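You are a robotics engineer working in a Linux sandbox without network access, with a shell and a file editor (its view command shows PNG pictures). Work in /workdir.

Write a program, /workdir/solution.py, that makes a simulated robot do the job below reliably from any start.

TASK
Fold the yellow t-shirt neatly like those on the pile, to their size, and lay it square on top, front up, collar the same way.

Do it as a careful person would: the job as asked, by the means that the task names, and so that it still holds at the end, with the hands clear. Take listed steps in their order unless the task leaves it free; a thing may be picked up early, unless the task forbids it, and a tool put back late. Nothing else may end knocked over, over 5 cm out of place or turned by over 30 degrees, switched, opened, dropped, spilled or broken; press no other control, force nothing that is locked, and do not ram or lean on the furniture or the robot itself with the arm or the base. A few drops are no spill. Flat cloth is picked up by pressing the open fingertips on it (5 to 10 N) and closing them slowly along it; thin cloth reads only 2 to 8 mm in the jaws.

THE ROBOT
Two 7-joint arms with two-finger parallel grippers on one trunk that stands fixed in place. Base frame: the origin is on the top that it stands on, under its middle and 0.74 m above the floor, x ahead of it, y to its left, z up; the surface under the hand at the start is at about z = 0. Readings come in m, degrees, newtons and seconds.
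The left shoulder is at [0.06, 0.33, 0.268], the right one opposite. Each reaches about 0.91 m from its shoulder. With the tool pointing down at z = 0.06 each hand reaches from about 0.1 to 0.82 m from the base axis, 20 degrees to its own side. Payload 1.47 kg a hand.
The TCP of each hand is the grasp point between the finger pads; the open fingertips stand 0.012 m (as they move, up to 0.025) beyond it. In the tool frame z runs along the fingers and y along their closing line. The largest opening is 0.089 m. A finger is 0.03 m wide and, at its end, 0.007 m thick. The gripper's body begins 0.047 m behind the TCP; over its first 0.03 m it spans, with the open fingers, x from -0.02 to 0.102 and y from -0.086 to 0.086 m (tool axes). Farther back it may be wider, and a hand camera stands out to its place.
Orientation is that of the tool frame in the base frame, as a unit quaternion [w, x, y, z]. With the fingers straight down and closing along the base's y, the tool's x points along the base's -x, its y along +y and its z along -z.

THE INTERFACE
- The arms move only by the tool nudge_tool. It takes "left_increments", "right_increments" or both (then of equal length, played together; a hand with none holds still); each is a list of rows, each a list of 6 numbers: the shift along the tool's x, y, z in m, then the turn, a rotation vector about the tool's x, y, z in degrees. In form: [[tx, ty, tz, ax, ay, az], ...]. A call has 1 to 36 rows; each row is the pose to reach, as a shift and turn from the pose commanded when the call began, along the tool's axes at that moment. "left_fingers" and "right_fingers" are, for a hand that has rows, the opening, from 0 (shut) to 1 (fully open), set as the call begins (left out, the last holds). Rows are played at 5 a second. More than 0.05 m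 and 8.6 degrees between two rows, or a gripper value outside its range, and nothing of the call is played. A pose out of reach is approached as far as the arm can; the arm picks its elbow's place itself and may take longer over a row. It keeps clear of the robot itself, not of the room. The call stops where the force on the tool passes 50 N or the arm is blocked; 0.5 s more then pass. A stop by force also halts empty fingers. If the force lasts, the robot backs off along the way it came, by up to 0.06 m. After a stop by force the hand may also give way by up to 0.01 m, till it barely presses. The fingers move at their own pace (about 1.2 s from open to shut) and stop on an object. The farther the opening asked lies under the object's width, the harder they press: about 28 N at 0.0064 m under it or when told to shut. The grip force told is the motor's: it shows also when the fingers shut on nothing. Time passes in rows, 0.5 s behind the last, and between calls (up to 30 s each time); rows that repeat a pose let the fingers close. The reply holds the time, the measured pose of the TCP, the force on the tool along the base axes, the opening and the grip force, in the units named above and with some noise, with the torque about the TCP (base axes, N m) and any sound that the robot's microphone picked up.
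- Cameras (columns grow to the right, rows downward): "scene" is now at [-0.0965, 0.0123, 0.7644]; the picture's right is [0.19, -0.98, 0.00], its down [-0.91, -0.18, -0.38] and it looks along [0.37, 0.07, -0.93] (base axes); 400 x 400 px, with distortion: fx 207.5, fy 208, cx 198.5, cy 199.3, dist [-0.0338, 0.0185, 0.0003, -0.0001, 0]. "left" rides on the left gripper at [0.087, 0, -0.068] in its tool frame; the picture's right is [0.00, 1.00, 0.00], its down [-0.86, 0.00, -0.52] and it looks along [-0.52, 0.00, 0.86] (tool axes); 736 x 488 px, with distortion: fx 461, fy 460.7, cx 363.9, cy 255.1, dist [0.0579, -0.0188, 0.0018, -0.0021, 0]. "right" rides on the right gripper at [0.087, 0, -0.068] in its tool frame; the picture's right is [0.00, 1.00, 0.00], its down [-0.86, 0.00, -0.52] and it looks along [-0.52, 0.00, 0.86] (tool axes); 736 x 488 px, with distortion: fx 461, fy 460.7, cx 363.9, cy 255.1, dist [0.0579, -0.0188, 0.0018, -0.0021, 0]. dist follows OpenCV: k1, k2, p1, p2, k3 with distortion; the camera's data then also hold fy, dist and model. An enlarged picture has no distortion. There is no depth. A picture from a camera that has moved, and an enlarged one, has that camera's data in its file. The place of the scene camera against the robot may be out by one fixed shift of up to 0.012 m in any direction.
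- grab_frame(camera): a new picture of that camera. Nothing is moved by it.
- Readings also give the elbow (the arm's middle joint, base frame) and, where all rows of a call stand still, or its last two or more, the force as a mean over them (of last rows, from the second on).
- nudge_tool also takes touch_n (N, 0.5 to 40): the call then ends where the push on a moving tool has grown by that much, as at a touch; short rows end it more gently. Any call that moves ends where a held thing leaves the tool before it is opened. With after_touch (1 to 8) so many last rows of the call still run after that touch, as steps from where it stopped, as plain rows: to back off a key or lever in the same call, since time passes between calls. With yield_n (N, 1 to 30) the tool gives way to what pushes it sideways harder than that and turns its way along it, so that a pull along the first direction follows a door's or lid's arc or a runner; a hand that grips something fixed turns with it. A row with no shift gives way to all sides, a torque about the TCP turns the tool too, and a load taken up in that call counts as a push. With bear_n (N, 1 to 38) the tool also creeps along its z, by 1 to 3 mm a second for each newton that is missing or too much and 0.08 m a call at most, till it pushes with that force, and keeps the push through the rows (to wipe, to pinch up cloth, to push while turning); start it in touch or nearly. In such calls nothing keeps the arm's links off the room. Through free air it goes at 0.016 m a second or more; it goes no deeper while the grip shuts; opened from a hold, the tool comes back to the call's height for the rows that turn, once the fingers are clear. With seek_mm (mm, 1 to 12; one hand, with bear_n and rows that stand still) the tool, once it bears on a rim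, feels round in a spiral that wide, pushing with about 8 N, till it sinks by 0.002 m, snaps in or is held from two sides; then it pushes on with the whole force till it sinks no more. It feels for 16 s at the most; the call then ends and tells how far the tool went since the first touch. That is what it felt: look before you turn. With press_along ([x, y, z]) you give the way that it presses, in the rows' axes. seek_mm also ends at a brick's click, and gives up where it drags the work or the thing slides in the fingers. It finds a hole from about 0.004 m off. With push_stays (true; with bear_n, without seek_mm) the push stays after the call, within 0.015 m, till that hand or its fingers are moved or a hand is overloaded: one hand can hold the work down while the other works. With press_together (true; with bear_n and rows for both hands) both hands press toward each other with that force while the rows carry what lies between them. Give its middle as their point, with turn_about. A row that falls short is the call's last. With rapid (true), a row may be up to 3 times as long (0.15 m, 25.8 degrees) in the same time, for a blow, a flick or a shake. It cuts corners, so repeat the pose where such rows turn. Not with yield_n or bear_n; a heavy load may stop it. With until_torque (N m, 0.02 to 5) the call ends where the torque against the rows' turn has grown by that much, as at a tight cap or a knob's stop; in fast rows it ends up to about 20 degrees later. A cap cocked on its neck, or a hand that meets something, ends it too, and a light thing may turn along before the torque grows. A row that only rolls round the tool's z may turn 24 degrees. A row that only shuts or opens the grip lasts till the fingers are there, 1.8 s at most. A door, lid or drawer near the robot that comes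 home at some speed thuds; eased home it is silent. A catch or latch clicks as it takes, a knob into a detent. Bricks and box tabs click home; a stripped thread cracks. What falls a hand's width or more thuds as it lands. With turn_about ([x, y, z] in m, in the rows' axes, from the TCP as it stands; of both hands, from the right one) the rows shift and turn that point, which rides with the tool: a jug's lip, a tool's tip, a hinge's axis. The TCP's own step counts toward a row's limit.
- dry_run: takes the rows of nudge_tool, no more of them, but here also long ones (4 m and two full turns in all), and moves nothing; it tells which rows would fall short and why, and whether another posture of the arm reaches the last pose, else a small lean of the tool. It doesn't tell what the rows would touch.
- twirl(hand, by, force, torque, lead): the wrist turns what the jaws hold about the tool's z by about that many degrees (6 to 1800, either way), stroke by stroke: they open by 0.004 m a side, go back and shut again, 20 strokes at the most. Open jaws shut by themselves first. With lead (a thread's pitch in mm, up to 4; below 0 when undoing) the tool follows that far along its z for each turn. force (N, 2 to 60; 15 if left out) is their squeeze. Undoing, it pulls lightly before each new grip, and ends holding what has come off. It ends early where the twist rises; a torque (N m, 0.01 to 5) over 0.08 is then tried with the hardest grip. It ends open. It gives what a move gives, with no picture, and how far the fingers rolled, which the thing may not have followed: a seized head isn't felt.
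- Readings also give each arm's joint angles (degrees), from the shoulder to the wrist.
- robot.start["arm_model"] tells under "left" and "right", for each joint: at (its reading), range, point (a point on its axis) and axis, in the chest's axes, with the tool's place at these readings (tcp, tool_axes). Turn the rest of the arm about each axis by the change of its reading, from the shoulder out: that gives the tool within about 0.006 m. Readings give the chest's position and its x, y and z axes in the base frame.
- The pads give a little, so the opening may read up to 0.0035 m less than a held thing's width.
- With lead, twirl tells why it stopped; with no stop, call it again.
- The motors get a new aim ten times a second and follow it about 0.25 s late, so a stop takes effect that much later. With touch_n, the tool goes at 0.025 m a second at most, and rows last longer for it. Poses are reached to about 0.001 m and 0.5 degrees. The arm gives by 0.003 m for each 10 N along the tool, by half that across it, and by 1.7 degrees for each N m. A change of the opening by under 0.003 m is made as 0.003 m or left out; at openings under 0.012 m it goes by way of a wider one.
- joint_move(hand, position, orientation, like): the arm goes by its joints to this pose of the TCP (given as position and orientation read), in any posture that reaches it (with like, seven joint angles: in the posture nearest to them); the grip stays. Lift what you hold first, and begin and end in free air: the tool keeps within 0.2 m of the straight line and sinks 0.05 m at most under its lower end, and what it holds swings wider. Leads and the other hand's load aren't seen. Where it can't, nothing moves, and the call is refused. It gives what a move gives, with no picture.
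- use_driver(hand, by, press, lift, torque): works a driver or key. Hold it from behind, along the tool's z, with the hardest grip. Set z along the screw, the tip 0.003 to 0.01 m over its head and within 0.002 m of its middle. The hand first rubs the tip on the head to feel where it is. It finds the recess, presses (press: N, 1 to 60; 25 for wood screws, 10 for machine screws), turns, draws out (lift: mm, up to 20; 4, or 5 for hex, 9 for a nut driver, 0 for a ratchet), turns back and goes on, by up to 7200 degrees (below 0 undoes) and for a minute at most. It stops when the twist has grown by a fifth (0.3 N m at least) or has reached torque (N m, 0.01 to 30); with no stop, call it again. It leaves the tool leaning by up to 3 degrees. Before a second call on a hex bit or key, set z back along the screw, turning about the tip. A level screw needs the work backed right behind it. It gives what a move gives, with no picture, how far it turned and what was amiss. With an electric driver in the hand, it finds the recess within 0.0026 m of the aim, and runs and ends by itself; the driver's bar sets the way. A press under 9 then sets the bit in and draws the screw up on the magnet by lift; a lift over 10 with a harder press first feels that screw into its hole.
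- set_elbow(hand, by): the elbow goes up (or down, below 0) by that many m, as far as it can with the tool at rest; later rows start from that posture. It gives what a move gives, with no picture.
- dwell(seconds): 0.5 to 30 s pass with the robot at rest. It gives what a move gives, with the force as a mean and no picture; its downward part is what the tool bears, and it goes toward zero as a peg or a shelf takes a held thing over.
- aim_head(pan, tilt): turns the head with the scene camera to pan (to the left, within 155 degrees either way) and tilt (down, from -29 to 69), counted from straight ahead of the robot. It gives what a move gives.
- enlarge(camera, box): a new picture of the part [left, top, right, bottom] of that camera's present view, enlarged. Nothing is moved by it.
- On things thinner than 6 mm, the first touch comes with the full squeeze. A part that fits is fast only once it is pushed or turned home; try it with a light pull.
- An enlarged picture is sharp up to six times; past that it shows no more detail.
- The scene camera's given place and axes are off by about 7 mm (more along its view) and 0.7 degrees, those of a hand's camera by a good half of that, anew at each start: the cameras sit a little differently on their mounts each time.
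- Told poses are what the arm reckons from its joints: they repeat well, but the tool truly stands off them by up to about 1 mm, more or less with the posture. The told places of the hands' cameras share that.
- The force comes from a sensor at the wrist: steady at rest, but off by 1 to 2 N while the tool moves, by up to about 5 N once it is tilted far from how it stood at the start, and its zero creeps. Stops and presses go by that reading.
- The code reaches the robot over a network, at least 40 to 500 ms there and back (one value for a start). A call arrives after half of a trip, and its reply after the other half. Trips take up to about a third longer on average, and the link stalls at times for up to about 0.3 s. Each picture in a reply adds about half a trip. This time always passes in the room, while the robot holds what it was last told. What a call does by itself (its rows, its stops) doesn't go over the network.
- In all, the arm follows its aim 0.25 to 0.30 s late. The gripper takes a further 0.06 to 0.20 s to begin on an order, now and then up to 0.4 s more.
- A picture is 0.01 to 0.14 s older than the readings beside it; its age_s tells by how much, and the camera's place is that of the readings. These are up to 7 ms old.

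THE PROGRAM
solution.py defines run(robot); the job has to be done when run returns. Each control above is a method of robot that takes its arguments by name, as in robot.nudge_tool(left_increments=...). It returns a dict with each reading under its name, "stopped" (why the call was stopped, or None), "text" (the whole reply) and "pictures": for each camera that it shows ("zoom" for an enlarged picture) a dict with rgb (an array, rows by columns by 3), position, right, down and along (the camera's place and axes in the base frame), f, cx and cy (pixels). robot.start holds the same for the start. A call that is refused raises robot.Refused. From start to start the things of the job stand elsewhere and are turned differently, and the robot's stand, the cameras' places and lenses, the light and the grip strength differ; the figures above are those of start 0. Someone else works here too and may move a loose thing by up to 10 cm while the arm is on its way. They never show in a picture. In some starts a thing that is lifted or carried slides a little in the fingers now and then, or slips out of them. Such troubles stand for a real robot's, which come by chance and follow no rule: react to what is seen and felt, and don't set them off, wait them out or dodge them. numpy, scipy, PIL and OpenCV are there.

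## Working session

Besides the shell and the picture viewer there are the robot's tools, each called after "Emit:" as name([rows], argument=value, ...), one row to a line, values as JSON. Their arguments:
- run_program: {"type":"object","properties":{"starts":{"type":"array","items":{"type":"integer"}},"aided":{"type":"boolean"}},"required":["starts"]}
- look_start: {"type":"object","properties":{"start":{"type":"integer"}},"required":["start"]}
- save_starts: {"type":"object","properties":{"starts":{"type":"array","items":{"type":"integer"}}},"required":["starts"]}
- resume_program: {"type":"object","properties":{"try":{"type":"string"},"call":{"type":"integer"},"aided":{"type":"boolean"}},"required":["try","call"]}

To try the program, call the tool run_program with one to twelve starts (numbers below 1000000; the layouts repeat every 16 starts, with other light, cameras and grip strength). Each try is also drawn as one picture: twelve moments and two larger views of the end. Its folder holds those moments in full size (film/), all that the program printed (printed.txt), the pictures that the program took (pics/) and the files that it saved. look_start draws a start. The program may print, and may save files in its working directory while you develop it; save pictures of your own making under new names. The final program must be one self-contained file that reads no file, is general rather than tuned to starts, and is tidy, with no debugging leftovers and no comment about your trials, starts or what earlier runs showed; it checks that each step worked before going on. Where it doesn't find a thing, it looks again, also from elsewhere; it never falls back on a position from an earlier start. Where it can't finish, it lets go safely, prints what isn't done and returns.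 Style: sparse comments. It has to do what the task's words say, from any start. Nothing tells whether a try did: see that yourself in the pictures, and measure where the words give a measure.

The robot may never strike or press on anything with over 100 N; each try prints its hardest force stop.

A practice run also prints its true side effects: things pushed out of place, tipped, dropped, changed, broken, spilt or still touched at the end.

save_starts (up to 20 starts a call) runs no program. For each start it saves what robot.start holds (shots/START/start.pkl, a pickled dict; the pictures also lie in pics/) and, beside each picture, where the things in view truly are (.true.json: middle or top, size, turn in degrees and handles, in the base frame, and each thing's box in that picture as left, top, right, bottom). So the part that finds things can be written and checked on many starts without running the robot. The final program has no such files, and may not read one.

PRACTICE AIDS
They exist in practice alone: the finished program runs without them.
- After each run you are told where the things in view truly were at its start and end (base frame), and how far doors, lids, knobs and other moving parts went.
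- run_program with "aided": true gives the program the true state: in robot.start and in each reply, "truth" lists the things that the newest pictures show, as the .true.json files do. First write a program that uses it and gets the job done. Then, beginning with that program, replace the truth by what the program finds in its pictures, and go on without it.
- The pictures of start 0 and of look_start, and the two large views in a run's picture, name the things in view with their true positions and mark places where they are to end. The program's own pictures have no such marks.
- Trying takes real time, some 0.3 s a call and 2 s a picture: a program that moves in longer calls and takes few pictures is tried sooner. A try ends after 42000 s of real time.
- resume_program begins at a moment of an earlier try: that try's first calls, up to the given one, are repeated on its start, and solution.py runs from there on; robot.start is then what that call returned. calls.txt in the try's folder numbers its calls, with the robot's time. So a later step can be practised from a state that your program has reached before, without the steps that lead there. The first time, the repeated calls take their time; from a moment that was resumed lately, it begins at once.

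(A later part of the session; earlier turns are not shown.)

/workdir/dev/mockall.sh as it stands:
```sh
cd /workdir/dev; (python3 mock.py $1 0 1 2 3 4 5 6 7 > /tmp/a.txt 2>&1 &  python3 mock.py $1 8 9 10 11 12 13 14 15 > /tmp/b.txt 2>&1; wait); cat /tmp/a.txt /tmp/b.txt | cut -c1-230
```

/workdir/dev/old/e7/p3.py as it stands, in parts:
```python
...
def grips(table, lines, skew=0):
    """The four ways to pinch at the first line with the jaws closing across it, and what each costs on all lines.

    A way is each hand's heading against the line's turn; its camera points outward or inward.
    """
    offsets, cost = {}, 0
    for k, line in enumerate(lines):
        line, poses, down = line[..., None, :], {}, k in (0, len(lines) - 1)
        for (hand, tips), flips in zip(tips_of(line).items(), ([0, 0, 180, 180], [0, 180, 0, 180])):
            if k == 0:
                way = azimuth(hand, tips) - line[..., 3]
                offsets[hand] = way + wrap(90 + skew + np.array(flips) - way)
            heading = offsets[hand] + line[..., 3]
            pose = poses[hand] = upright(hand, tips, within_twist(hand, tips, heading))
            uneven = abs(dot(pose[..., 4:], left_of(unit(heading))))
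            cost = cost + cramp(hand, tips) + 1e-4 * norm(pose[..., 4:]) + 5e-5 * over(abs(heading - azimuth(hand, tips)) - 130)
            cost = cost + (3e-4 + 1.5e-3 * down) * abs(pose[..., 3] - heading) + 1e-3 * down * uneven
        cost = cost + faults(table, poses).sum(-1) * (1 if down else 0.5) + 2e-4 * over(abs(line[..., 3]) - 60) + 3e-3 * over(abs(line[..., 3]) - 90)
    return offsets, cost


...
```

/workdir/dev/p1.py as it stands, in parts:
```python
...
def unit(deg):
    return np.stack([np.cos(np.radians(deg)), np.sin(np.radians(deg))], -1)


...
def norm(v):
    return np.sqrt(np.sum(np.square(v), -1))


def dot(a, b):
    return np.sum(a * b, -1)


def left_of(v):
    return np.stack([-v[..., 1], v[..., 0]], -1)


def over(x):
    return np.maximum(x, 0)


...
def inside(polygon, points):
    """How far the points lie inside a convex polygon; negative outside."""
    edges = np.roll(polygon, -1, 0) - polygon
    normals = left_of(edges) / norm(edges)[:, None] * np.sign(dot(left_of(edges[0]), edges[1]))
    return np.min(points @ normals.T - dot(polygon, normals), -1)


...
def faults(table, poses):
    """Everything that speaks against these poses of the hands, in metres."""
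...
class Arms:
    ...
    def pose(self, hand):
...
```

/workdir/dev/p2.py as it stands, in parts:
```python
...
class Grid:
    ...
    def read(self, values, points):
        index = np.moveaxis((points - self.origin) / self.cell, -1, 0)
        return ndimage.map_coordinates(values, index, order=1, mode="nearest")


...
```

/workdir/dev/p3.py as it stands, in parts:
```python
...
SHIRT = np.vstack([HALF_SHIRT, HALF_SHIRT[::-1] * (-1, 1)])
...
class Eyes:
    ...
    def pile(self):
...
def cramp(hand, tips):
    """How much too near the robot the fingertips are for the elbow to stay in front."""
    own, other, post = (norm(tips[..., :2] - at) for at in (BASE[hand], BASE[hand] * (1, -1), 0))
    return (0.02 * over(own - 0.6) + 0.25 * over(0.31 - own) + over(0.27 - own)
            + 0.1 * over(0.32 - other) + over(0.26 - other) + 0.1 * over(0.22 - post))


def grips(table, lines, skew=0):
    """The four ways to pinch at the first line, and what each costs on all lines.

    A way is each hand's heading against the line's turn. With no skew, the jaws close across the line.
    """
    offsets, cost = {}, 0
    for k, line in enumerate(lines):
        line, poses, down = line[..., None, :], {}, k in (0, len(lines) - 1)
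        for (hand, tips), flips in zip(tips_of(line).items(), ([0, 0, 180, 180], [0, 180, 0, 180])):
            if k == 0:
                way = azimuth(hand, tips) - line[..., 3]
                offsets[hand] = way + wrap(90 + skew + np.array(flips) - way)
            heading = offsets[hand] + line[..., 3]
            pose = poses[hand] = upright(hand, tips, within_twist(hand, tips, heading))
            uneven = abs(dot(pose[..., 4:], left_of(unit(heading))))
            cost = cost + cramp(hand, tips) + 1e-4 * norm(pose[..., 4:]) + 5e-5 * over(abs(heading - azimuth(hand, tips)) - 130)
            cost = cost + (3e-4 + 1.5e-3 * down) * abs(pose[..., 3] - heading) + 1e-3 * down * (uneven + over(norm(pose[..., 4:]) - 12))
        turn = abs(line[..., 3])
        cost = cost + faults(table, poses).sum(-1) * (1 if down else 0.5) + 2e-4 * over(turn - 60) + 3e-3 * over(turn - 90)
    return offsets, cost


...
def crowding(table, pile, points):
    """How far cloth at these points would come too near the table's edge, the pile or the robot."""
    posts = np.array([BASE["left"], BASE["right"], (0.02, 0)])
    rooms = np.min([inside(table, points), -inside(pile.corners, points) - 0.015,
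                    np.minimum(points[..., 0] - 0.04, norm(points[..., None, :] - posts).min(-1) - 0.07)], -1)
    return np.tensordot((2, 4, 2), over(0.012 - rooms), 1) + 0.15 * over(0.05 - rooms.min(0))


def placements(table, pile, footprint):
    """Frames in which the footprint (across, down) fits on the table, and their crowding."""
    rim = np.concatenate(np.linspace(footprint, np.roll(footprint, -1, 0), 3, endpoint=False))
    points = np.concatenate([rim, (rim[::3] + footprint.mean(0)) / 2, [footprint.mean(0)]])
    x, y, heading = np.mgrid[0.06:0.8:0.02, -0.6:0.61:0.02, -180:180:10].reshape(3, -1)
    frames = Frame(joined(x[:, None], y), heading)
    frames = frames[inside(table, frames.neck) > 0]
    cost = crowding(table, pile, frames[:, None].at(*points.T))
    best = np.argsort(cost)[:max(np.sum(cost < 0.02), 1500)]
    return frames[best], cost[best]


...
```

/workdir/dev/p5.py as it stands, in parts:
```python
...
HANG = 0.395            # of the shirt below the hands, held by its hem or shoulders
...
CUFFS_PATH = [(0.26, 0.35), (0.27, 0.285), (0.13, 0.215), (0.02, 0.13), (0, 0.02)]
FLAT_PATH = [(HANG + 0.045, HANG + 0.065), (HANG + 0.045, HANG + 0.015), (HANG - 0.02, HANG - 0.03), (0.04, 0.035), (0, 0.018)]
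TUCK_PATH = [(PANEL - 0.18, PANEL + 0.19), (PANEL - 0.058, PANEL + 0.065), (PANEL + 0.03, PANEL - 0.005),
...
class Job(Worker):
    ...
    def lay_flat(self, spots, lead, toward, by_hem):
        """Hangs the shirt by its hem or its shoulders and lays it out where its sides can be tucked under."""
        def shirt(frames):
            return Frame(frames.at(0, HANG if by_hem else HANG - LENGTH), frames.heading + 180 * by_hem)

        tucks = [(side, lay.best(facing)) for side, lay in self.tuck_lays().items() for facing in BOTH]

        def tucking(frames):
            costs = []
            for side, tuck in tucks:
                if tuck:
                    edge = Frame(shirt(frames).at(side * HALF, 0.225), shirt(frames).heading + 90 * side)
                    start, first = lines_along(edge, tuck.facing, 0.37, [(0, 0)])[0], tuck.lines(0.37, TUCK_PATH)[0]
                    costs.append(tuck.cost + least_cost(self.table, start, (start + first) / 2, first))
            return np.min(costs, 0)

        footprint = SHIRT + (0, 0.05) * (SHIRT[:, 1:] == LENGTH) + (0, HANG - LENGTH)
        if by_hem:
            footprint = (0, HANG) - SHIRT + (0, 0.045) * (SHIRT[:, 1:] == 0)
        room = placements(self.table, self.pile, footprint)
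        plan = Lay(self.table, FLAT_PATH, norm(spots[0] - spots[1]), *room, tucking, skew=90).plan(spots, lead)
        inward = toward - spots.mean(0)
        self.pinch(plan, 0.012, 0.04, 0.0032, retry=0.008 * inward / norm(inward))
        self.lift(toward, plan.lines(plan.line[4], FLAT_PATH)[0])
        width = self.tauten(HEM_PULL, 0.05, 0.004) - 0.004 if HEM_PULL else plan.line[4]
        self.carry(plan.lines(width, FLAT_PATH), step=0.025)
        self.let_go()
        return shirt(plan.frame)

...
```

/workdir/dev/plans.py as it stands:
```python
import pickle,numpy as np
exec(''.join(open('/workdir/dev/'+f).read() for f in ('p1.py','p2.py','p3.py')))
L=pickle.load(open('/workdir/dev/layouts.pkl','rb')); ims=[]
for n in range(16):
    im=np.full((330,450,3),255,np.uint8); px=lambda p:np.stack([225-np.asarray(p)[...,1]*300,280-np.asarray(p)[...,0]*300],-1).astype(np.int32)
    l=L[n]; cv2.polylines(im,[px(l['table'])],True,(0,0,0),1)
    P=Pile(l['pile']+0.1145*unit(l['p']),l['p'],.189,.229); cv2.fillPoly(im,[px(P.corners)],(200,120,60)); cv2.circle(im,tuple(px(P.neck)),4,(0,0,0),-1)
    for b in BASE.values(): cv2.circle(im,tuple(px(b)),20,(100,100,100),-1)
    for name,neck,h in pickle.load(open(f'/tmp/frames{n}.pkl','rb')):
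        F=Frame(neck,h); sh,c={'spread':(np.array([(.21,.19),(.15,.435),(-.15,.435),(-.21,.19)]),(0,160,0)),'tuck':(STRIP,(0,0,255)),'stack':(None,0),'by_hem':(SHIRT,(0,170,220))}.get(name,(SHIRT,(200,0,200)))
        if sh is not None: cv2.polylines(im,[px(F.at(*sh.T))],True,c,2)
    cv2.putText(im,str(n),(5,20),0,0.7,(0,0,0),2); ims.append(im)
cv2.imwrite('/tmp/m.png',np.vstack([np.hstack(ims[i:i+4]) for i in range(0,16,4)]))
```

View /tmp/m.png

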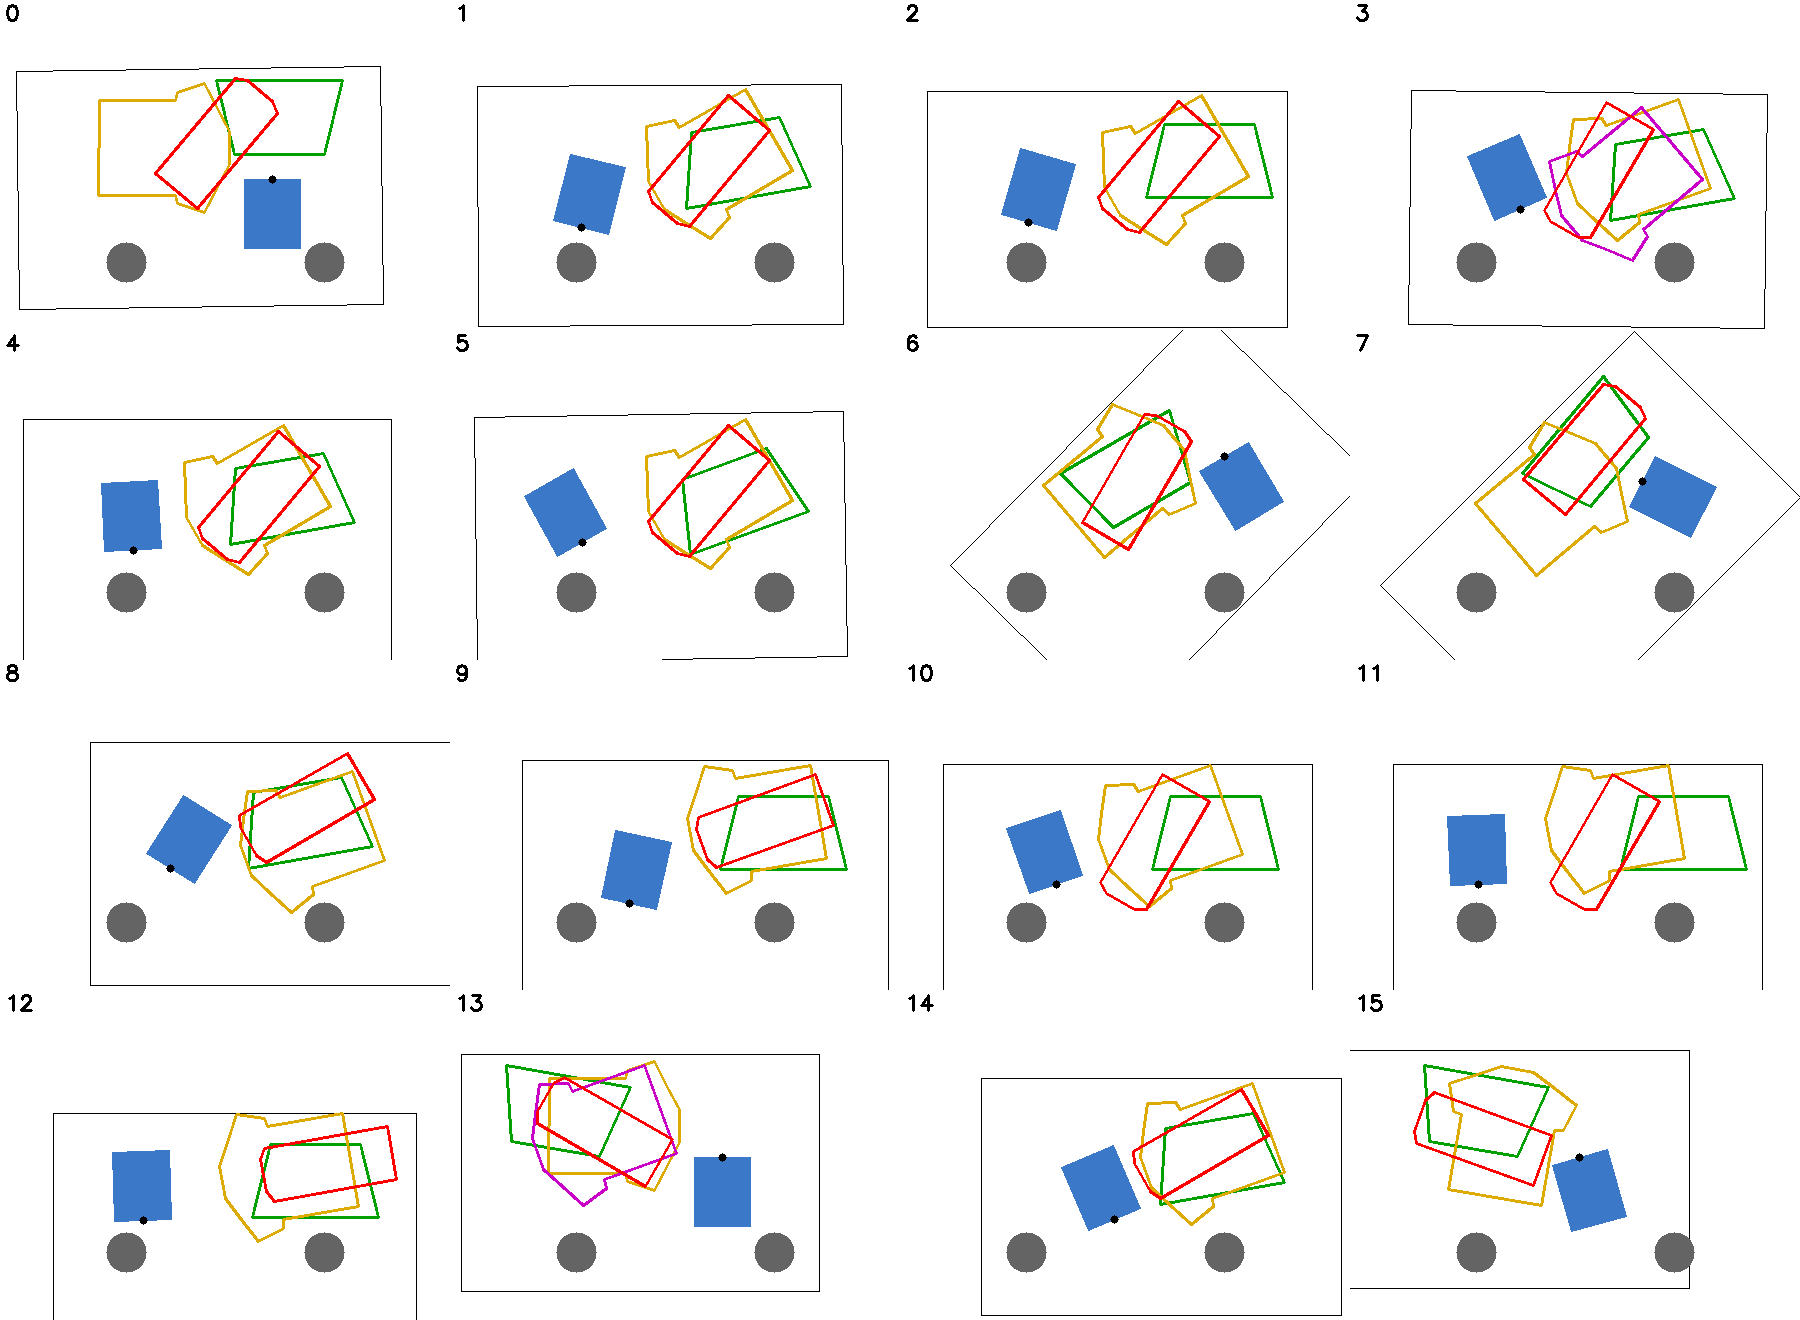

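```bash
cd /workdir/dev; python3 - <<'E'
s=open('p3.py').read()
s=s.replace("cost = cost + faults(table, poses).sum(-1) * (1 if down else 0.5) + 2e-4","cost = cost + faults(table, poses).sum(-1) + 2e-4")
s=s.replace("cramp(hand, tips) + 1e-4 * norm(pose[..., 4:]) + 5e-5","cramp(hand, tips) + 1e-4 * lean + 1e-3 * over(lean - (12 if k == 0 else 30)) + 5e-5")
s=s.replace("+ 1e-3 * down * (uneven + over(norm(pose[..., 4:]) - 12))","+ 1e-3 * down * uneven")
s=s.replace("            uneven = abs(dot(pose[..., 4:], left_of(unit(heading))))","            lean, uneven = norm(pose[..., 4:]), abs(dot(pose[..., 4:], left_of(unit(heading))))")
s=s.replace("-inside(pile.corners, points) - 0.015","-inside(pile.corners, points) - 0.01")
s=s.replace("max(np.sum(cost < 0.02), 1500)","max(np.sum(cost < 0.02), 2500)")
open('p3.py','w').write(s)
s=open('p5.py').read()
s=s.replace("[(HANG + 0.045, HANG + 0.065), (HANG + 0.045, HANG + 0.015),","[(HANG + 0.035, HANG + 0.065), (HANG + 0.04, HANG + 0.015),").replace("(0, 0.045) * (SHIRT","(0, 0.035) * (SHIRT").replace("(0, 0.05) * (SHIRT","(0, 0.04) * (SHIRT")
open('p5.py','w').write(s)
E
bash mockall.sh e8.py > /tmp/mock.out; grep "sim\|FAULT\|Trace\|hem\|Error\|stack" /tmp/mock.out | cut -c1-200; python3 plans.py
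```

```text
0 sim 126 cpu 27
   STEP by_hem   PLAN cost 0.454 [ 0.447 -0.18   0.     0.     0.236] {'left': 0, 'right': 0} [0.44 0.38] 90.0 -1.0 crowd 0.003 cpu 1.8
   STEP stack   PLAN cost 0.375 [  0.458   0.028   0.    -39.768   0.138] {'left': 90, 'right': -90} [ 0.133 -0.158] 180.0 -1.0 crowd 0.000 cpu 0.0
1 sim 125 cpu 19
   STEP by_hem   PLAN cost 0.602 [ 0.471 -0.207  0.     9.549  0.236] {'left': 0, 'right': 0} [ 0.48 -0.26] -60.0 1.0 crowd 0.005 cpu 1.5
   STEP stack   PLAN cost 0.582 [  0.395  -0.111   0.    -40.034   0.138] {'left': 89, 'right': -90} [0.37  0.263] 346.0 1.0 crowd 0.000 cpu 0.0
      FAULTS [0.    0.    0.    0.    0.    0.007 0.    0.    0.   ] {'l': [0.19, 0.38, 0.25, 76.0, -30.66, -9.22], 'r': [0.15, 0.24, 0.25, -79.2, -19.28, 17.64]} #47 {} rows=8 t=113.7 real=46 
2 sim 129 cpu 18
   STEP by_hem   PLAN cost 0.566 [ 0.493 -0.279  0.     0.     0.236] {'left': 0, 'right': 0} [ 0.46 -0.28] -60.0 1.0 crowd 0.007 cpu 1.6
   STEP stack   PLAN cost 0.528 [  0.375  -0.111   0.    -40.034   0.138] {'left': 89, 'right': -90} [0.385 0.265] 344.0 1.0 crowd 0.000 cpu 0.0
3 sim 157 cpu 30
   STEP by_hem   PLAN cost 0.352 [ 0.451 -0.287  0.     9.549  0.236] {'left': 0, 'right': 0} [ 0.44 -0.34] -70.0 1.0 crowd 0.004 cpu 1.5
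   STEP stack   PLAN cost 0.291 [  0.364  -0.078   0.    -30.215   0.138] {'left': 89, 'right': -90} [0.422 0.261] 23.0 1.0 crowd 0.000 cpu 0.0
4 sim 126 cpu 18
   STEP by_hem   PLAN cost 0.475 [ 0.471 -0.187  0.     9.549  0.236] {'left': 0, 'right': 0} [ 0.46 -0.24] -60.0 1.0 crowd 0.005 cpu 1.6
   STEP stack   PLAN cost 0.446 [  0.375  -0.111   0.    -40.034   0.138] {'left': 89, 'right': -90} [0.399 0.317] 3.0 1.0 crowd 0.000 cpu 0.0
5 sim 126 cpu 22
   STEP by_hem   PLAN cost 0.403 [ 0.462 -0.174  0.    19.885  0.236] {'left': 0, 'right': 0} [ 0.48 -0.28] -60.0 1.0 crowd 0.005 cpu 1.5
   STEP stack   PLAN cost 0.380 [  0.395  -0.111   0.    -40.034   0.138] {'left': 89, 'right': -90} [0.401 0.407] 29.0 1.0 crowd 0.000 cpu 0.0
6 sim 121 cpu 17
   STEP by_hem   PLAN cost 0.164 [ 0.373 -0.076  0.    30.029  0.236] {'left': 0, 'right': 0} [0.26 0.1 ] 140.0 -1.0 crowd 0.005 cpu 1.5
   STEP stack   PLAN cost 0.134 [  0.435  -0.062   0.    -29.835   0.139] {'left': 90, 'right': -89} [ 0.338 -0.434] 211.0 -1.0 crowd 0.000 cpu 0.0
7 sim 122 cpu 19
   STEP by_hem   PLAN cost 0.408 [ 0.396 -0.068  0.    50.048  0.237] {'left': 0, 'right': 0} [0.26 0.2 ] 130.0 -1.0 crowd 0.023 cpu 1.6
   STEP stack   PLAN cost 0.329 [  0.487  -0.04    0.    -29.835   0.139] {'left': -90, 'right': -90} [ 0.338 -0.404] 243.0 -1.0 crowd 0.000 cpu 0.0
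8 sim 123 cpu 24
   STEP by_hem   PLAN cost 0.269 [ 0.491 -0.247  0.     9.549  0.236] {'left': 0, 'right': 0} [ 0.42 -0.44] -70.0 1.0 crowd 0.017 cpu 1.7
   STEP stack   PLAN cost 0.121 [  0.44   -0.273   0.    -60.147   0.139] {'left': 89, 'right': -90} [0.408 0.074] 328.0 1.0 crowd 0.000 cpu 0.0
9 sim 130 cpu 19
   STEP by_hem   PLAN cost 0.588 [ 0.453 -0.36   0.     0.     0.236] {'left': 0, 'right': 0} [ 0.4  -0.42] -80.0 1.0 crowd 0.031 cpu 1.6
   STEP stack   PLAN cost 0.488 [  0.396  -0.301   0.    -69.921   0.139] {'left': 90, 'right': -90} [0.318 0.111] 348.0 1.0 crowd 0.000 cpu 0.0
10 sim 130 cpu 20
   STEP by_hem   PLAN cost 0.606 [ 0.453 -0.299  0.     0.     0.236] {'left': 0, 'right': 0} [ 0.42 -0.28] -70.0 1.0 crowd 0.023 cpu 1.6
   STEP stack   PLAN cost 0.492 [  0.324  -0.098   0.    -30.215   0.138] {'left': 89, 'right': -90} [0.375 0.295] 19.0 1.0 crowd 0.000 cpu 0.0
      FAULTS [0.   0.01 0.   0.   0.   0.   0.   0.   0.  ] {'l': [0.16, 0.29, 0.25, 109.0, -41.08, 10.87], 'r': [0.2, 0.16, 0.25, -71.0, 1.97, 1.88]} #51 {} rows=11 t=118.5 real=63 
11 sim 129 cpu 17
   STEP by_hem   PLAN cost 0.629 [ 0.453 -0.36   0.     0.     0.236] {'left': 0, 'right': 0} [ 0.42 -0.38] -80.0 1.0 crowd 0.024 cpu 1.5
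   STEP stack   PLAN cost 0.520 [  0.324  -0.098   0.    -30.215   0.138] {'left': 90, 'right': -89} [0.387 0.329] 2.0 1.0 crowd 0.000 cpu 0.0
12 sim 137 cpu 19
      FAULTS [0.    0.    0.    0.    0.    0.    0.041 0.    0.   ] {'l': [0.39, 0.04, 0.28, -180.0, 0.0, 0.0], 'r': [0.42, -0.33, 0.24, -175.69, 0.2, 3.22]} #1 {} rows=3 t=1.3 real=80 
   STEP by_hem   PLAN cost 0.932 [ 0.393 -0.299  0.     0.     0.236] {'left': 0, 'right': 0} [ 0.36 -0.4 ] -80.0 1.0 crowd 0.029 cpu 1.5
   STEP stack   PLAN cost 0.697 [  0.353  -0.379   0.    -90.017   0.138] {'left': 90, 'right': -89} [0.367 0.28 ] 2.0 1.0 crowd 0.000 cpu 0.0
      FAULTS [0.    0.013 0.    0.    0.    0.    0.    0.    0.   ] {'l': [0.16, 0.34, 0.25, 45.01, -44.64, -5.35], 'r': [0.16, 0.2, 0.25, -75.54, 1.51, -0.0]} #56 {} rows=19 t=127.6 real=99 
13 sim 153 cpu 43
   STEP by_hem   PLAN cost 0.306 [ 0.467 -0.16   0.     0.     0.236] {'left': 0, 'right': 0} [0.48 0.34] 90.0 -1.0 crowd 0.005 cpu 1.7
   STEP stack   PLAN cost 0.231 [ 0.462  0.235  0.    59.941  0.138] {'left': 90, 'right': -90} [ 0.174 -0.158] 180.0 -1.0 crowd 0.000 cpu 0.0
14 sim 126 cpu 18
   STEP by_hem   PLAN cost 0.370 [ 0.471 -0.287  0.     9.549  0.236] {'left': 0, 'right': 0} [ 0.46 -0.44] -70.0 1.0 crowd 0.005 cpu 1.5
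      FAULTS [0.047 0.    0.    0.    0.    0.    0.    0.    0.   ] {'l': [0.58, -0.4, 0.02, -70.0, 33.56, -47.7], 'r': [0.34, -0.48, 0.02, -70.0, -0.0, 0.0]} #26 {} rows=8 t=61.6 real=154 
      FAULTS [0.014 0.    0.    0.    0.    0.    0.    0.    0.   ] {'l': [0.58, -0.4, 0.06, -70.0, 35.17, -50.19], 'r': [0.34, -0.48, 0.06, -70.0, -0.0, 0.0]} #27 {} rows=3 t=62.9 real=154 
   STEP stack   PLAN cost 0.214 [  0.42   -0.253   0.    -60.147   0.139] {'left': 89, 'right': -89} [0.353 0.113] 23.0 1.0 crowd 0.000 cpu 0.0
15 sim 123 cpu 27
   STEP by_hem   PLAN cost 0.305 [ 0.43   0.333  0.    -9.832  0.236] {'left': 180, 'right': 180} [0.28 0.26] 170.0 -1.0 crowd 0.005 cpu 1.7
      FAULTS [0.    0.    0.    0.011 0.001 0.    0.    0.    0.   ] {'l': [0.73, 0.31, 0.41, 157.9, 54.39, -0.51], 'r': [0.69, 0.06, 0.41, 170.0, 26.08, 16.63]} #19 {} rows=31 t=57.3 real=176 
   STEP stack   PLAN cost 0.123 [ 0.437  0.305  0.    69.923  0.138] {'left': 90, 'right': -89} [ 0.181 -0.072] 196.0 -1.0 crowd 0.000 cpu 0.0
```

View /tmp/m.png

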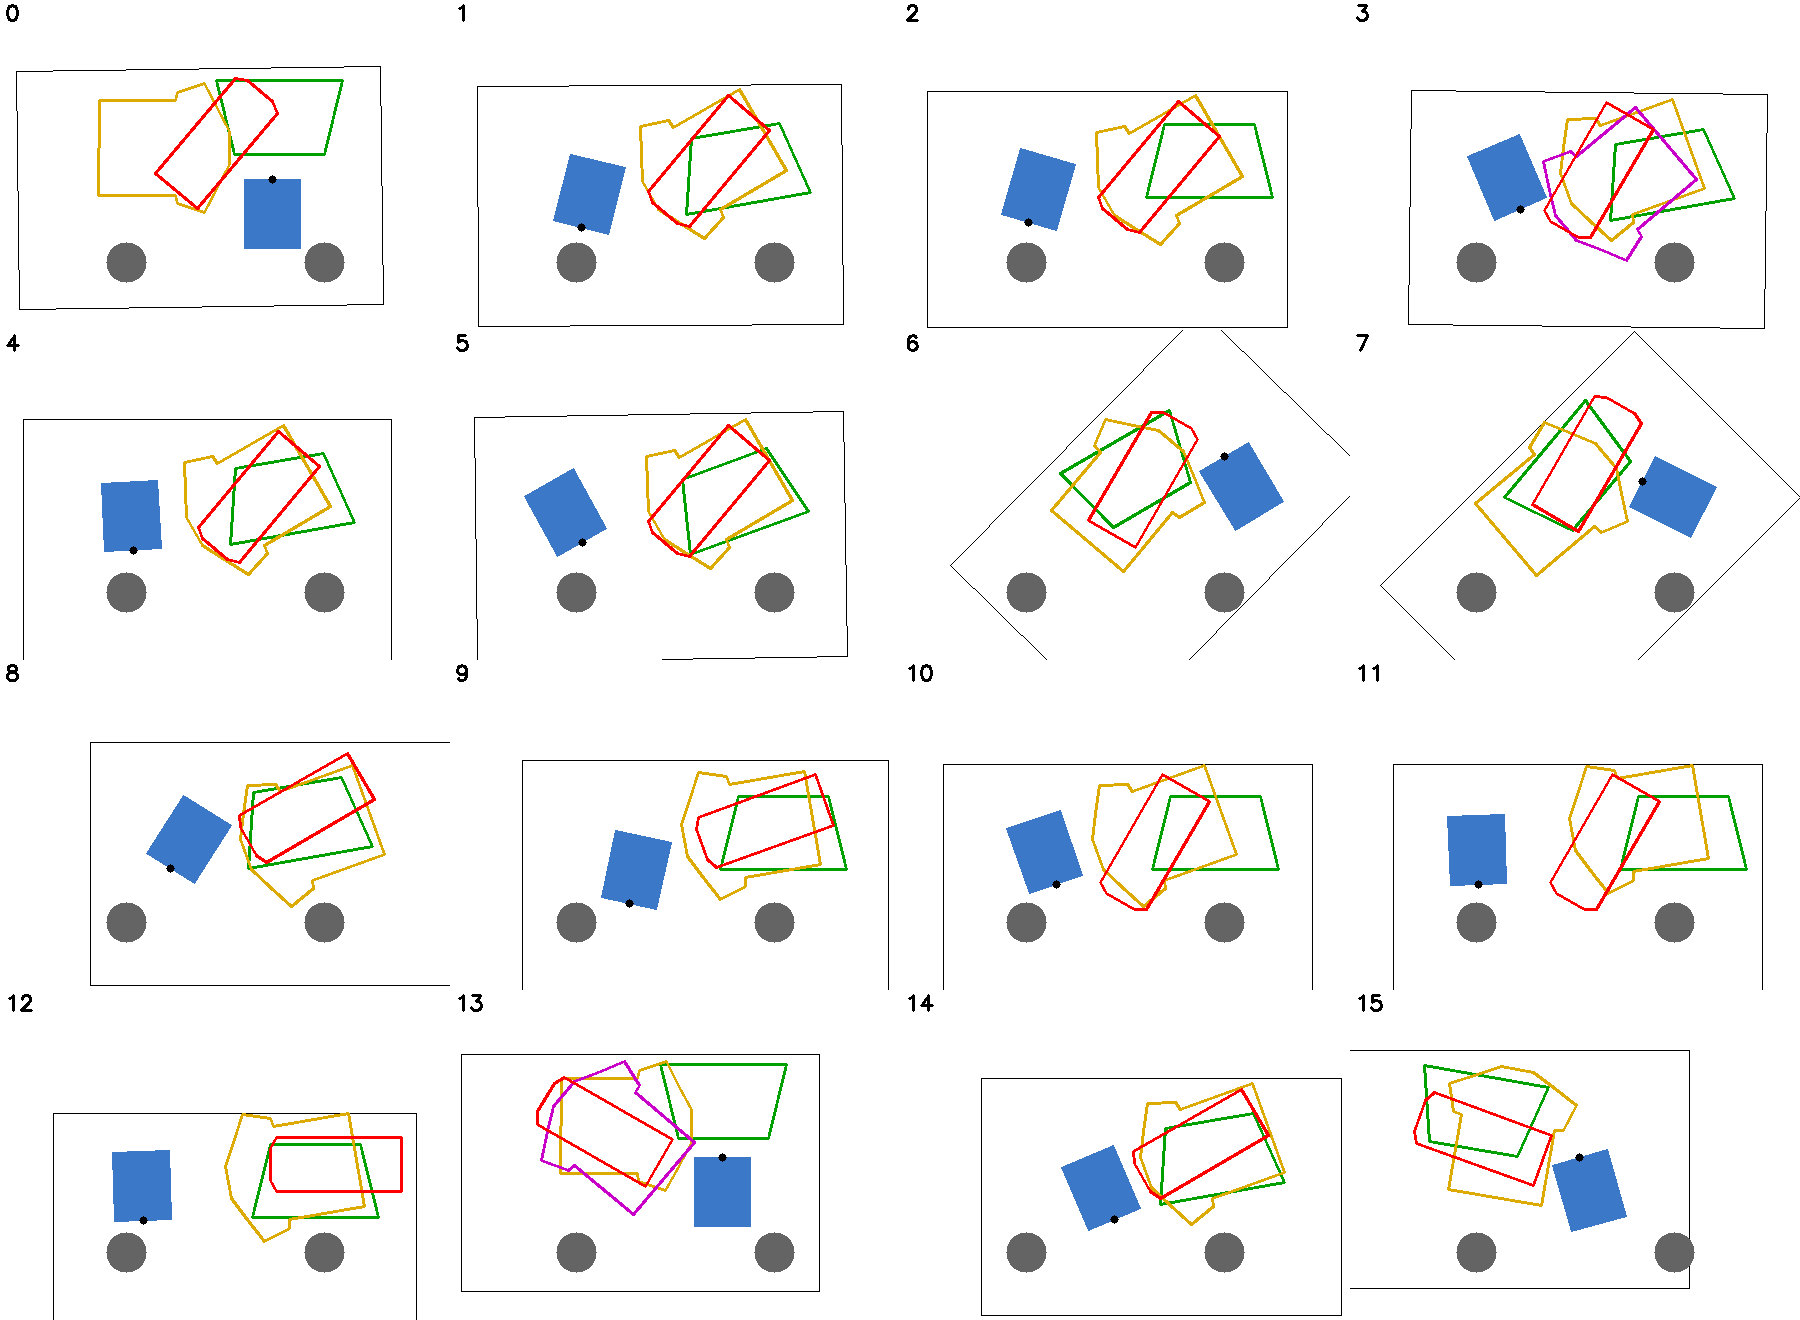

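```bash
cd /workdir/dev; wc -l p1.py p2.py p3.py p4.py p5.py dbg.py e8.py; cat p1.py
```

```text
  291 p1.py
  104 p2.py
  352 p3.py
  161 p4.py
  164 p5.py
   88 dbg.py
   35 e8.py
 1195 total
"""Spread the yellow t-shirt front up, tuck its sides under, and lay it on the pile folded in half."""
import cv2
import numpy as np
from scipy import linalg, ndimage, optimize, stats
from scipy.spatial.transform import Rotation

HANDS = ("left", "right")
SIDE = {"left": 1, "right": -1}
BASE = {"left": np.array([0.06, 0.33]), "right": np.array([0.06, -0.33])}
SHOULDER_Z = 0.268
UPPER_ARM, FOREARM = 0.298, 0.351
TIP = 0.0243            # fingertips beyond the TCP, with the jaws nearly shut
WRIST = 0.271           # fingertips to the wrist, along the tool
WRIST_OFFSET = 0.076
MAX_TWIST = 160.0       # of the hand against the arm's direction
OPEN = 0.089

# Balls that stand for the robot's shape: x, y, z and radius.
HAND_BALLS = np.array([[0, 0, -0.02, 0.022], [0, 0.035, -0.08, 0.028], [0, -0.035, -0.08, 0.028],
                       [0, 0, -0.12, 0.045], [0.082, 0, -0.1, 0.035], [0, 0, -0.19, 0.047], [0, 0, -0.27, 0.055]])
FIXED_BALLS = {hand: np.array([[0, 0, z, 0.035] for z in np.arange(0.02, 0.4, 0.06)] + [[-0.08, 0, 0.78, 0.09]]
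                              + [[*base, z, 0.07] for base in BASE.values() for z in (0.04, 0.15)]
                              + [[*base, 0.26, 0.085 if owner == hand else 0.1] for owner, base in BASE.items()])
               for hand in HANDS}


class Trouble(Exception):
    """A step did not work."""


def unit(deg):
    return np.stack([np.cos(np.radians(deg)), np.sin(np.radians(deg))], -1)


def angle(v):
    return np.degrees(np.arctan2(v[..., 1], v[..., 0]))


def wrap(deg, period=360.0):
    return (deg + period / 2) % period - period / 2


def norm(v):
    return np.sqrt(np.sum(np.square(v), -1))


def dot(a, b):
    return np.sum(a * b, -1)


def left_of(v):
    return np.stack([-v[..., 1], v[..., 0]], -1)


def over(x):
    return np.maximum(x, 0)


def joined(*parts):
    """Joins vectors and numbers along the last axis; the first part is a vector."""
    parts = [np.asarray(part, float) for part in parts]
    shape = np.broadcast_shapes(parts[0].shape[:-1], *(part.shape for part in parts[1:]))
    return np.concatenate([np.broadcast_to(parts[0], shape + parts[0].shape[-1:]),
                           *(np.broadcast_to(part, shape)[..., None] for part in parts[1:])], -1)


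def inside(polygon, points):
    """How far the points lie inside a convex polygon; negative outside."""
    edges = np.roll(polygon, -1, 0) - polygon
    normals = left_of(edges) / norm(edges)[:, None] * np.sign(dot(left_of(edges[0]), edges[1]))
    return np.min(points @ normals.T - dot(polygon, normals), -1)


# A pose is [x, y, z of the fingertips, heading of the hand camera, lean of the fingers along x and y].

def axes(poses):
    """The tool's x, y and z axes, as rows."""
    lean = np.radians(poses[..., 4:])
    tilt = norm(lean)
    z = joined(np.sinc(tilt / np.pi)[..., None] * lean, -np.cos(tilt))
    flat = joined(unit(poses[..., 3]), 0)
    x = flat - (dot(flat, z) / (1 - z[..., 2]))[..., None] * (z - (0, 0, 1))
    return np.stack([x, np.cross(z, x), z], -2)


def azimuth(hand, xy):
    return angle(np.asarray(xy)[..., :2] - BASE[hand])


def skeleton(hand, tips, pointing):
    """Elbow and wrist from the shoulder, and by how much the arm is overstretched or the elbow swings back."""
    flange = tips - (*BASE[hand], SHOULDER_Z) - WRIST * pointing
    out = joined(flange[..., :2] / norm(flange[..., :2])[..., None], 0)
    aside = out - pointing * dot(out, pointing)[..., None]
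    wrist = flange - WRIST_OFFSET * aside / norm(aside)[..., None]
    span = norm(wrist)
    rise = np.arctan2(wrist[..., 2], dot(wrist, out)) + np.arccos(
        np.clip((UPPER_ARM ** 2 + span ** 2 - FOREARM ** 2) / (2 * UPPER_ARM * span), -1, 1))
    elbow = UPPER_ARM * joined(out[..., :2] * np.cos(rise)[..., None], np.sin(rise))
    return elbow, wrist, over(span - 0.63) + over(0.125 - span) + over(-0.135 - dot(elbow, out))


def upright(hand, tips, heading):
    """The most upright poses in reach."""
    out = unit(azimuth(hand, tips))
    tilts = np.arange(-36.0, 46.0, 3.0)
    pointing = joined(out[..., None, :] * np.sin(np.radians(tilts))[:, None], -np.cos(np.radians(tilts)))
    strain = skeleton(hand, np.asarray(tips)[..., None, :], pointing)[2]
    tilt = tilts[np.argmin(strain + 2e-4 * abs(tilts), -1)]
    return joined(tips, heading, tilt * out[..., 0], tilt * out[..., 1])


def overlap(a, b):
    """How deep two sets of balls reach into each other."""
    a, b = a[..., :, None, :], b[..., None, :, :]
    return np.max(a[..., 3] + b[..., 3] - norm(a[..., :3] - b[..., :3]), (-1, -2))


def faults(table, poses):
    """Everything that speaks against these poses of the hands, in metres."""
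    found, balls = [], []
    for hand, pose in poses.items():
        frame = axes(pose)
        elbow, wrist, strain = skeleton(hand, pose[..., :3], frame[..., 2, :])
        grip = joined(pose[..., None, :3] + HAND_BALLS[:, :3] @ frame, HAND_BALLS[:, 3])
        links = np.stack([elbow * 0.5] + [elbow + t * (wrist - elbow) for t in (0, 0.25, 0.5, 0.75, 1)], -2)
        balls.append(np.concatenate([grip, joined(links + (*BASE[hand], SHOULDER_Z), 0.06)], -2))
        twist = abs(pose[..., 3] - angle(wrist))
        beyond = np.max(grip[..., 3] - inside(table, grip[..., :2]), -1)
        found += [3 * strain, over(overlap(grip, FIXED_BALLS[hand]) + 0.02), 0.003 * over(twist - MAX_TWIST), 3 * over(beyond)]
    if len(balls) == 2:
        depth = overlap(*balls)
        found.append(over(depth + 0.02) + 5 * over(depth - 0.025))
    return np.stack(found, -1)


def eased(table, wished, still, level):
    """Bends the headings and leans of the paths as far as their faults demand.

    The hands in still stand where they are. With level, the fingertips end at one height.
    """
    hands, start = list(wished), np.stack(list(wished.values()), 1)
    count, size = len(start), 3 * len(hands)

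    def poses(bend):
        bent = start + np.concatenate([0 * bend, bend], -1)
        return {hand: bent[..., k, :] for k, hand in enumerate(hands)}

    def errors(bend):
        paths = poses(bend)
        rest = {hand: np.broadcast_to(pose, bend.shape[:-2] + (6,)) for hand, pose in still.items()}
        tilts = [dot(path[..., 4:], left_of(unit(path[..., 3]))) for path in paths.values()]
        return joined(1000 * faults(table, {**paths, **rest}), *(5 * level * (np.arange(count) == count - 1) * t for t in tilts))

    if abs(errors(np.zeros((count, len(hands), 3)))).max() < 1:
        return wished
    smooth = np.kron(np.vstack([0.1 * np.eye(count), 0.4 * (np.eye(count) - np.eye(count, k=-1))]), np.eye(size))

    def residuals(x):
        return np.concatenate([errors(x.reshape(count, -1, 3)).ravel(), smooth @ x])

    def slopes(x):
        tries = errors(x.reshape(count, -1, 3) + 0.2 * np.eye(size + 1, size).reshape(size + 1, 1, -1, 3))
        return np.vstack([linalg.block_diag(*np.moveaxis(tries[:-1] - tries[-1], 0, -1) / 0.2), smooth])

    plain = np.stack([upright(hand, path[:, :3], path[:, 3]) - path for hand, path in wished.items()], 1)[..., 3:]
    first = min((share * plain.ravel() for share in (0, 0.5, 1)), key=lambda x: norm(residuals(x)))
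    best = optimize.least_squares(residuals, first, slopes, x_scale=10, ftol=2e-3, max_nfev=30)
    return poses(best.x.reshape(count, -1, 3))


def stepped(now, goals, step, turn):
    """Cuts the hands' ways from now through their goals into rows of limited size."""
    keys = np.stack([np.vstack([now[hand], *way]) for hand, way in goals.items()], 1)
    rows = []
    for a, b in zip(keys, keys[1:]):
        tilt = np.radians(np.maximum(norm(a[:, 4:]), norm(b[:, 4:])))
        swing = norm((b - a)[:, 3:]) * np.sqrt(1 + np.sin(tilt / 2))
        count = max(1, int(np.ceil(max(norm((b - a)[:, :3]).max() / step, swing.max() / turn))))
        rows += list(np.linspace(a, b, count + 1)[1:])
    return dict(zip(goals, np.moveaxis(rows, 1, 0)))


class Arms:
    """Moves the two hands through poses in the base frame."""

    def __init__(self, robot, table):
        self.robot = robot
        self.table = table
        self.state = robot.start

    def call(self, name, **args):
        reply = getattr(self.robot, name)(**args)
        if "left_position" in reply:
            self.state = reply
        return reply

    def frame(self, hand):
        w, x, y, z = self.state[hand + "_orientation"]
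        return np.array(self.state[hand + "_position"]), Rotation.from_quat([x, y, z, w])

    def pose(self, hand):
        tcp, turn = self.frame(hand)
        axis = turn.apply([0, 0, 1])
        lean = axis[:2] / max(norm(axis[:2]), 1e-9) * np.degrees(np.arccos(np.clip(-axis[2], -1, 1)))
        erect = Rotation.from_rotvec([-lean[1], lean[0], 0], degrees=True) * turn
        rough = azimuth(hand, tcp) + SIDE[hand] * self.state[hand + "_joint angles"][6]
        heading = rough + wrap(angle(erect.apply([1, 0, 0])) - rough)
        return np.array([*(tcp + TIP * axis), heading, *lean])

    def poses(self):
        return {hand: self.pose(hand) for hand in HANDS}

    def width(self, hand):
        return self.state[hand + "_width"]

    def force(self, hand):
        return np.array(self.state[hand + "_force"])

    def play(self, paths, opening=None, **options):
        """Runs one pose a row. Returns why the robot stopped, or None."""
        for first in range(0, max(map(len, paths.values())), 36):
            args = dict(options)
            for hand, path in paths.items():
                tcp, turn = self.frame(hand)
                path = path[first:first + 36]
                frames = axes(path)
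                shifts = turn.inv().apply(path[:, :3] - TIP * frames[:, 2] - tcp)
                turns = (turn.inv() * Rotation.from_matrix(frames.transpose(0, 2, 1))).as_rotvec(degrees=True)
                args[hand + "_increments"] = np.hstack([shifts, turns]).tolist()
                if opening is not None:
                    args[hand + "_fingers"] = opening / OPEN
            stopped = self.call("nudge_tool", **args)["stopped"]
            if stopped:
                return stopped
        return None

    def swivel(self, hand):
        """How far the elbow has drifted from its highest place."""
        pose = self.pose(hand)
        elbow = skeleton(hand, pose[:3], axes(pose)[2])[0] + (*BASE[hand], SHOULDER_Z)
        return norm(elbow - self.state[hand + "_elbow"])

    def raise_elbows(self, paths):
        """Takes the drift out of an elbow that could swing back into the room on this path."""
        for hand, path in paths.items():
            room = skeleton(hand, path[:, :3], axes(path)[:, 2])[0][:, 0].min() + BASE[hand][0]
            if self.swivel(hand) > np.clip(room + 0.03, 0.025, 0.09):
                self.call("set_elbow", hand=hand, by=0.15)

    def move(self, goals, opening=None, step=0.045, level=False, **options):
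        """Takes each hand through its list of poses, in step with the other."""
        now = self.poses()
        still = {hand: now[hand] for hand in HANDS if hand not in goals}
        paths = eased(self.table, stepped(now, goals, step, 6.5), still, level)
        drift = np.max([abs(np.gradient(azimuth(hand, np.vstack([now[hand], path])))[1:])
                        * np.interp(norm(path[:, :2] - BASE[hand]), (0.3, 0.45), (1, 0.3))
                        for hand, path in paths.items()], 0)
        legs = (np.cumsum(drift) * 0.999 / (drift.sum() + 1e-9) * np.ceil(drift.sum() / 22)).astype(int)
        for rows in np.split(np.arange(len(legs)), np.flatnonzero(np.diff(legs)) + 1):
            leg = {hand: path[rows] for hand, path in paths.items()}
            self.raise_elbows(leg)
            stopped = self.play(stepped(self.poses(), leg, 0.046, 8.2), opening, **options)
            if stopped:
                return stopped
        return None

    def travel(self, hand, pose):
        """Takes an empty hand through free air, and ends with the elbow at its highest."""
        ends = np.array([self.pose(hand), pose])
        ways, reach = np.linspace(*azimuth(hand, ends), 12), np.linspace(*norm(ends[:, :2] - BASE[hand]), 12)
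        arc = np.linspace(*ends, 12)
        arc[:, :2] = BASE[hand] + reach[:, None] * unit(ways)
        risk = faults(self.table, {name: arc if name == hand else np.tile(self.pose(name), (12, 1)) for name in HANDS}).sum(-1)
        if risk.max() < risk[[0, -1]].max() + 0.005:
            frame = axes(pose)
            x, y, z, w = Rotation.from_matrix(frame.T).as_quat()
            like = [-SIDE[hand] * ways[-1], -20, 0, 120, 0, 80, SIDE[hand] * (pose[3] - ways[-1])]
            try:
                return self.call("joint_move", hand=hand, position=(pose[:3] - TIP * frame[2]).tolist(),
                                 orientation=[w, x, y, z], like=like)["stopped"]
            except self.robot.Refused:
                pass
        return self.move({hand: [pose]})

    def stay(self, hands, rows, opening=None, **options):
        for hand in hands:
            options[hand + "_increments"] = [[0.0] * 6] * rows
            if opening is not None:
                options[hand + "_fingers"] = opening / OPEN
        return self.call("nudge_tool", **options)["stopped"]
```

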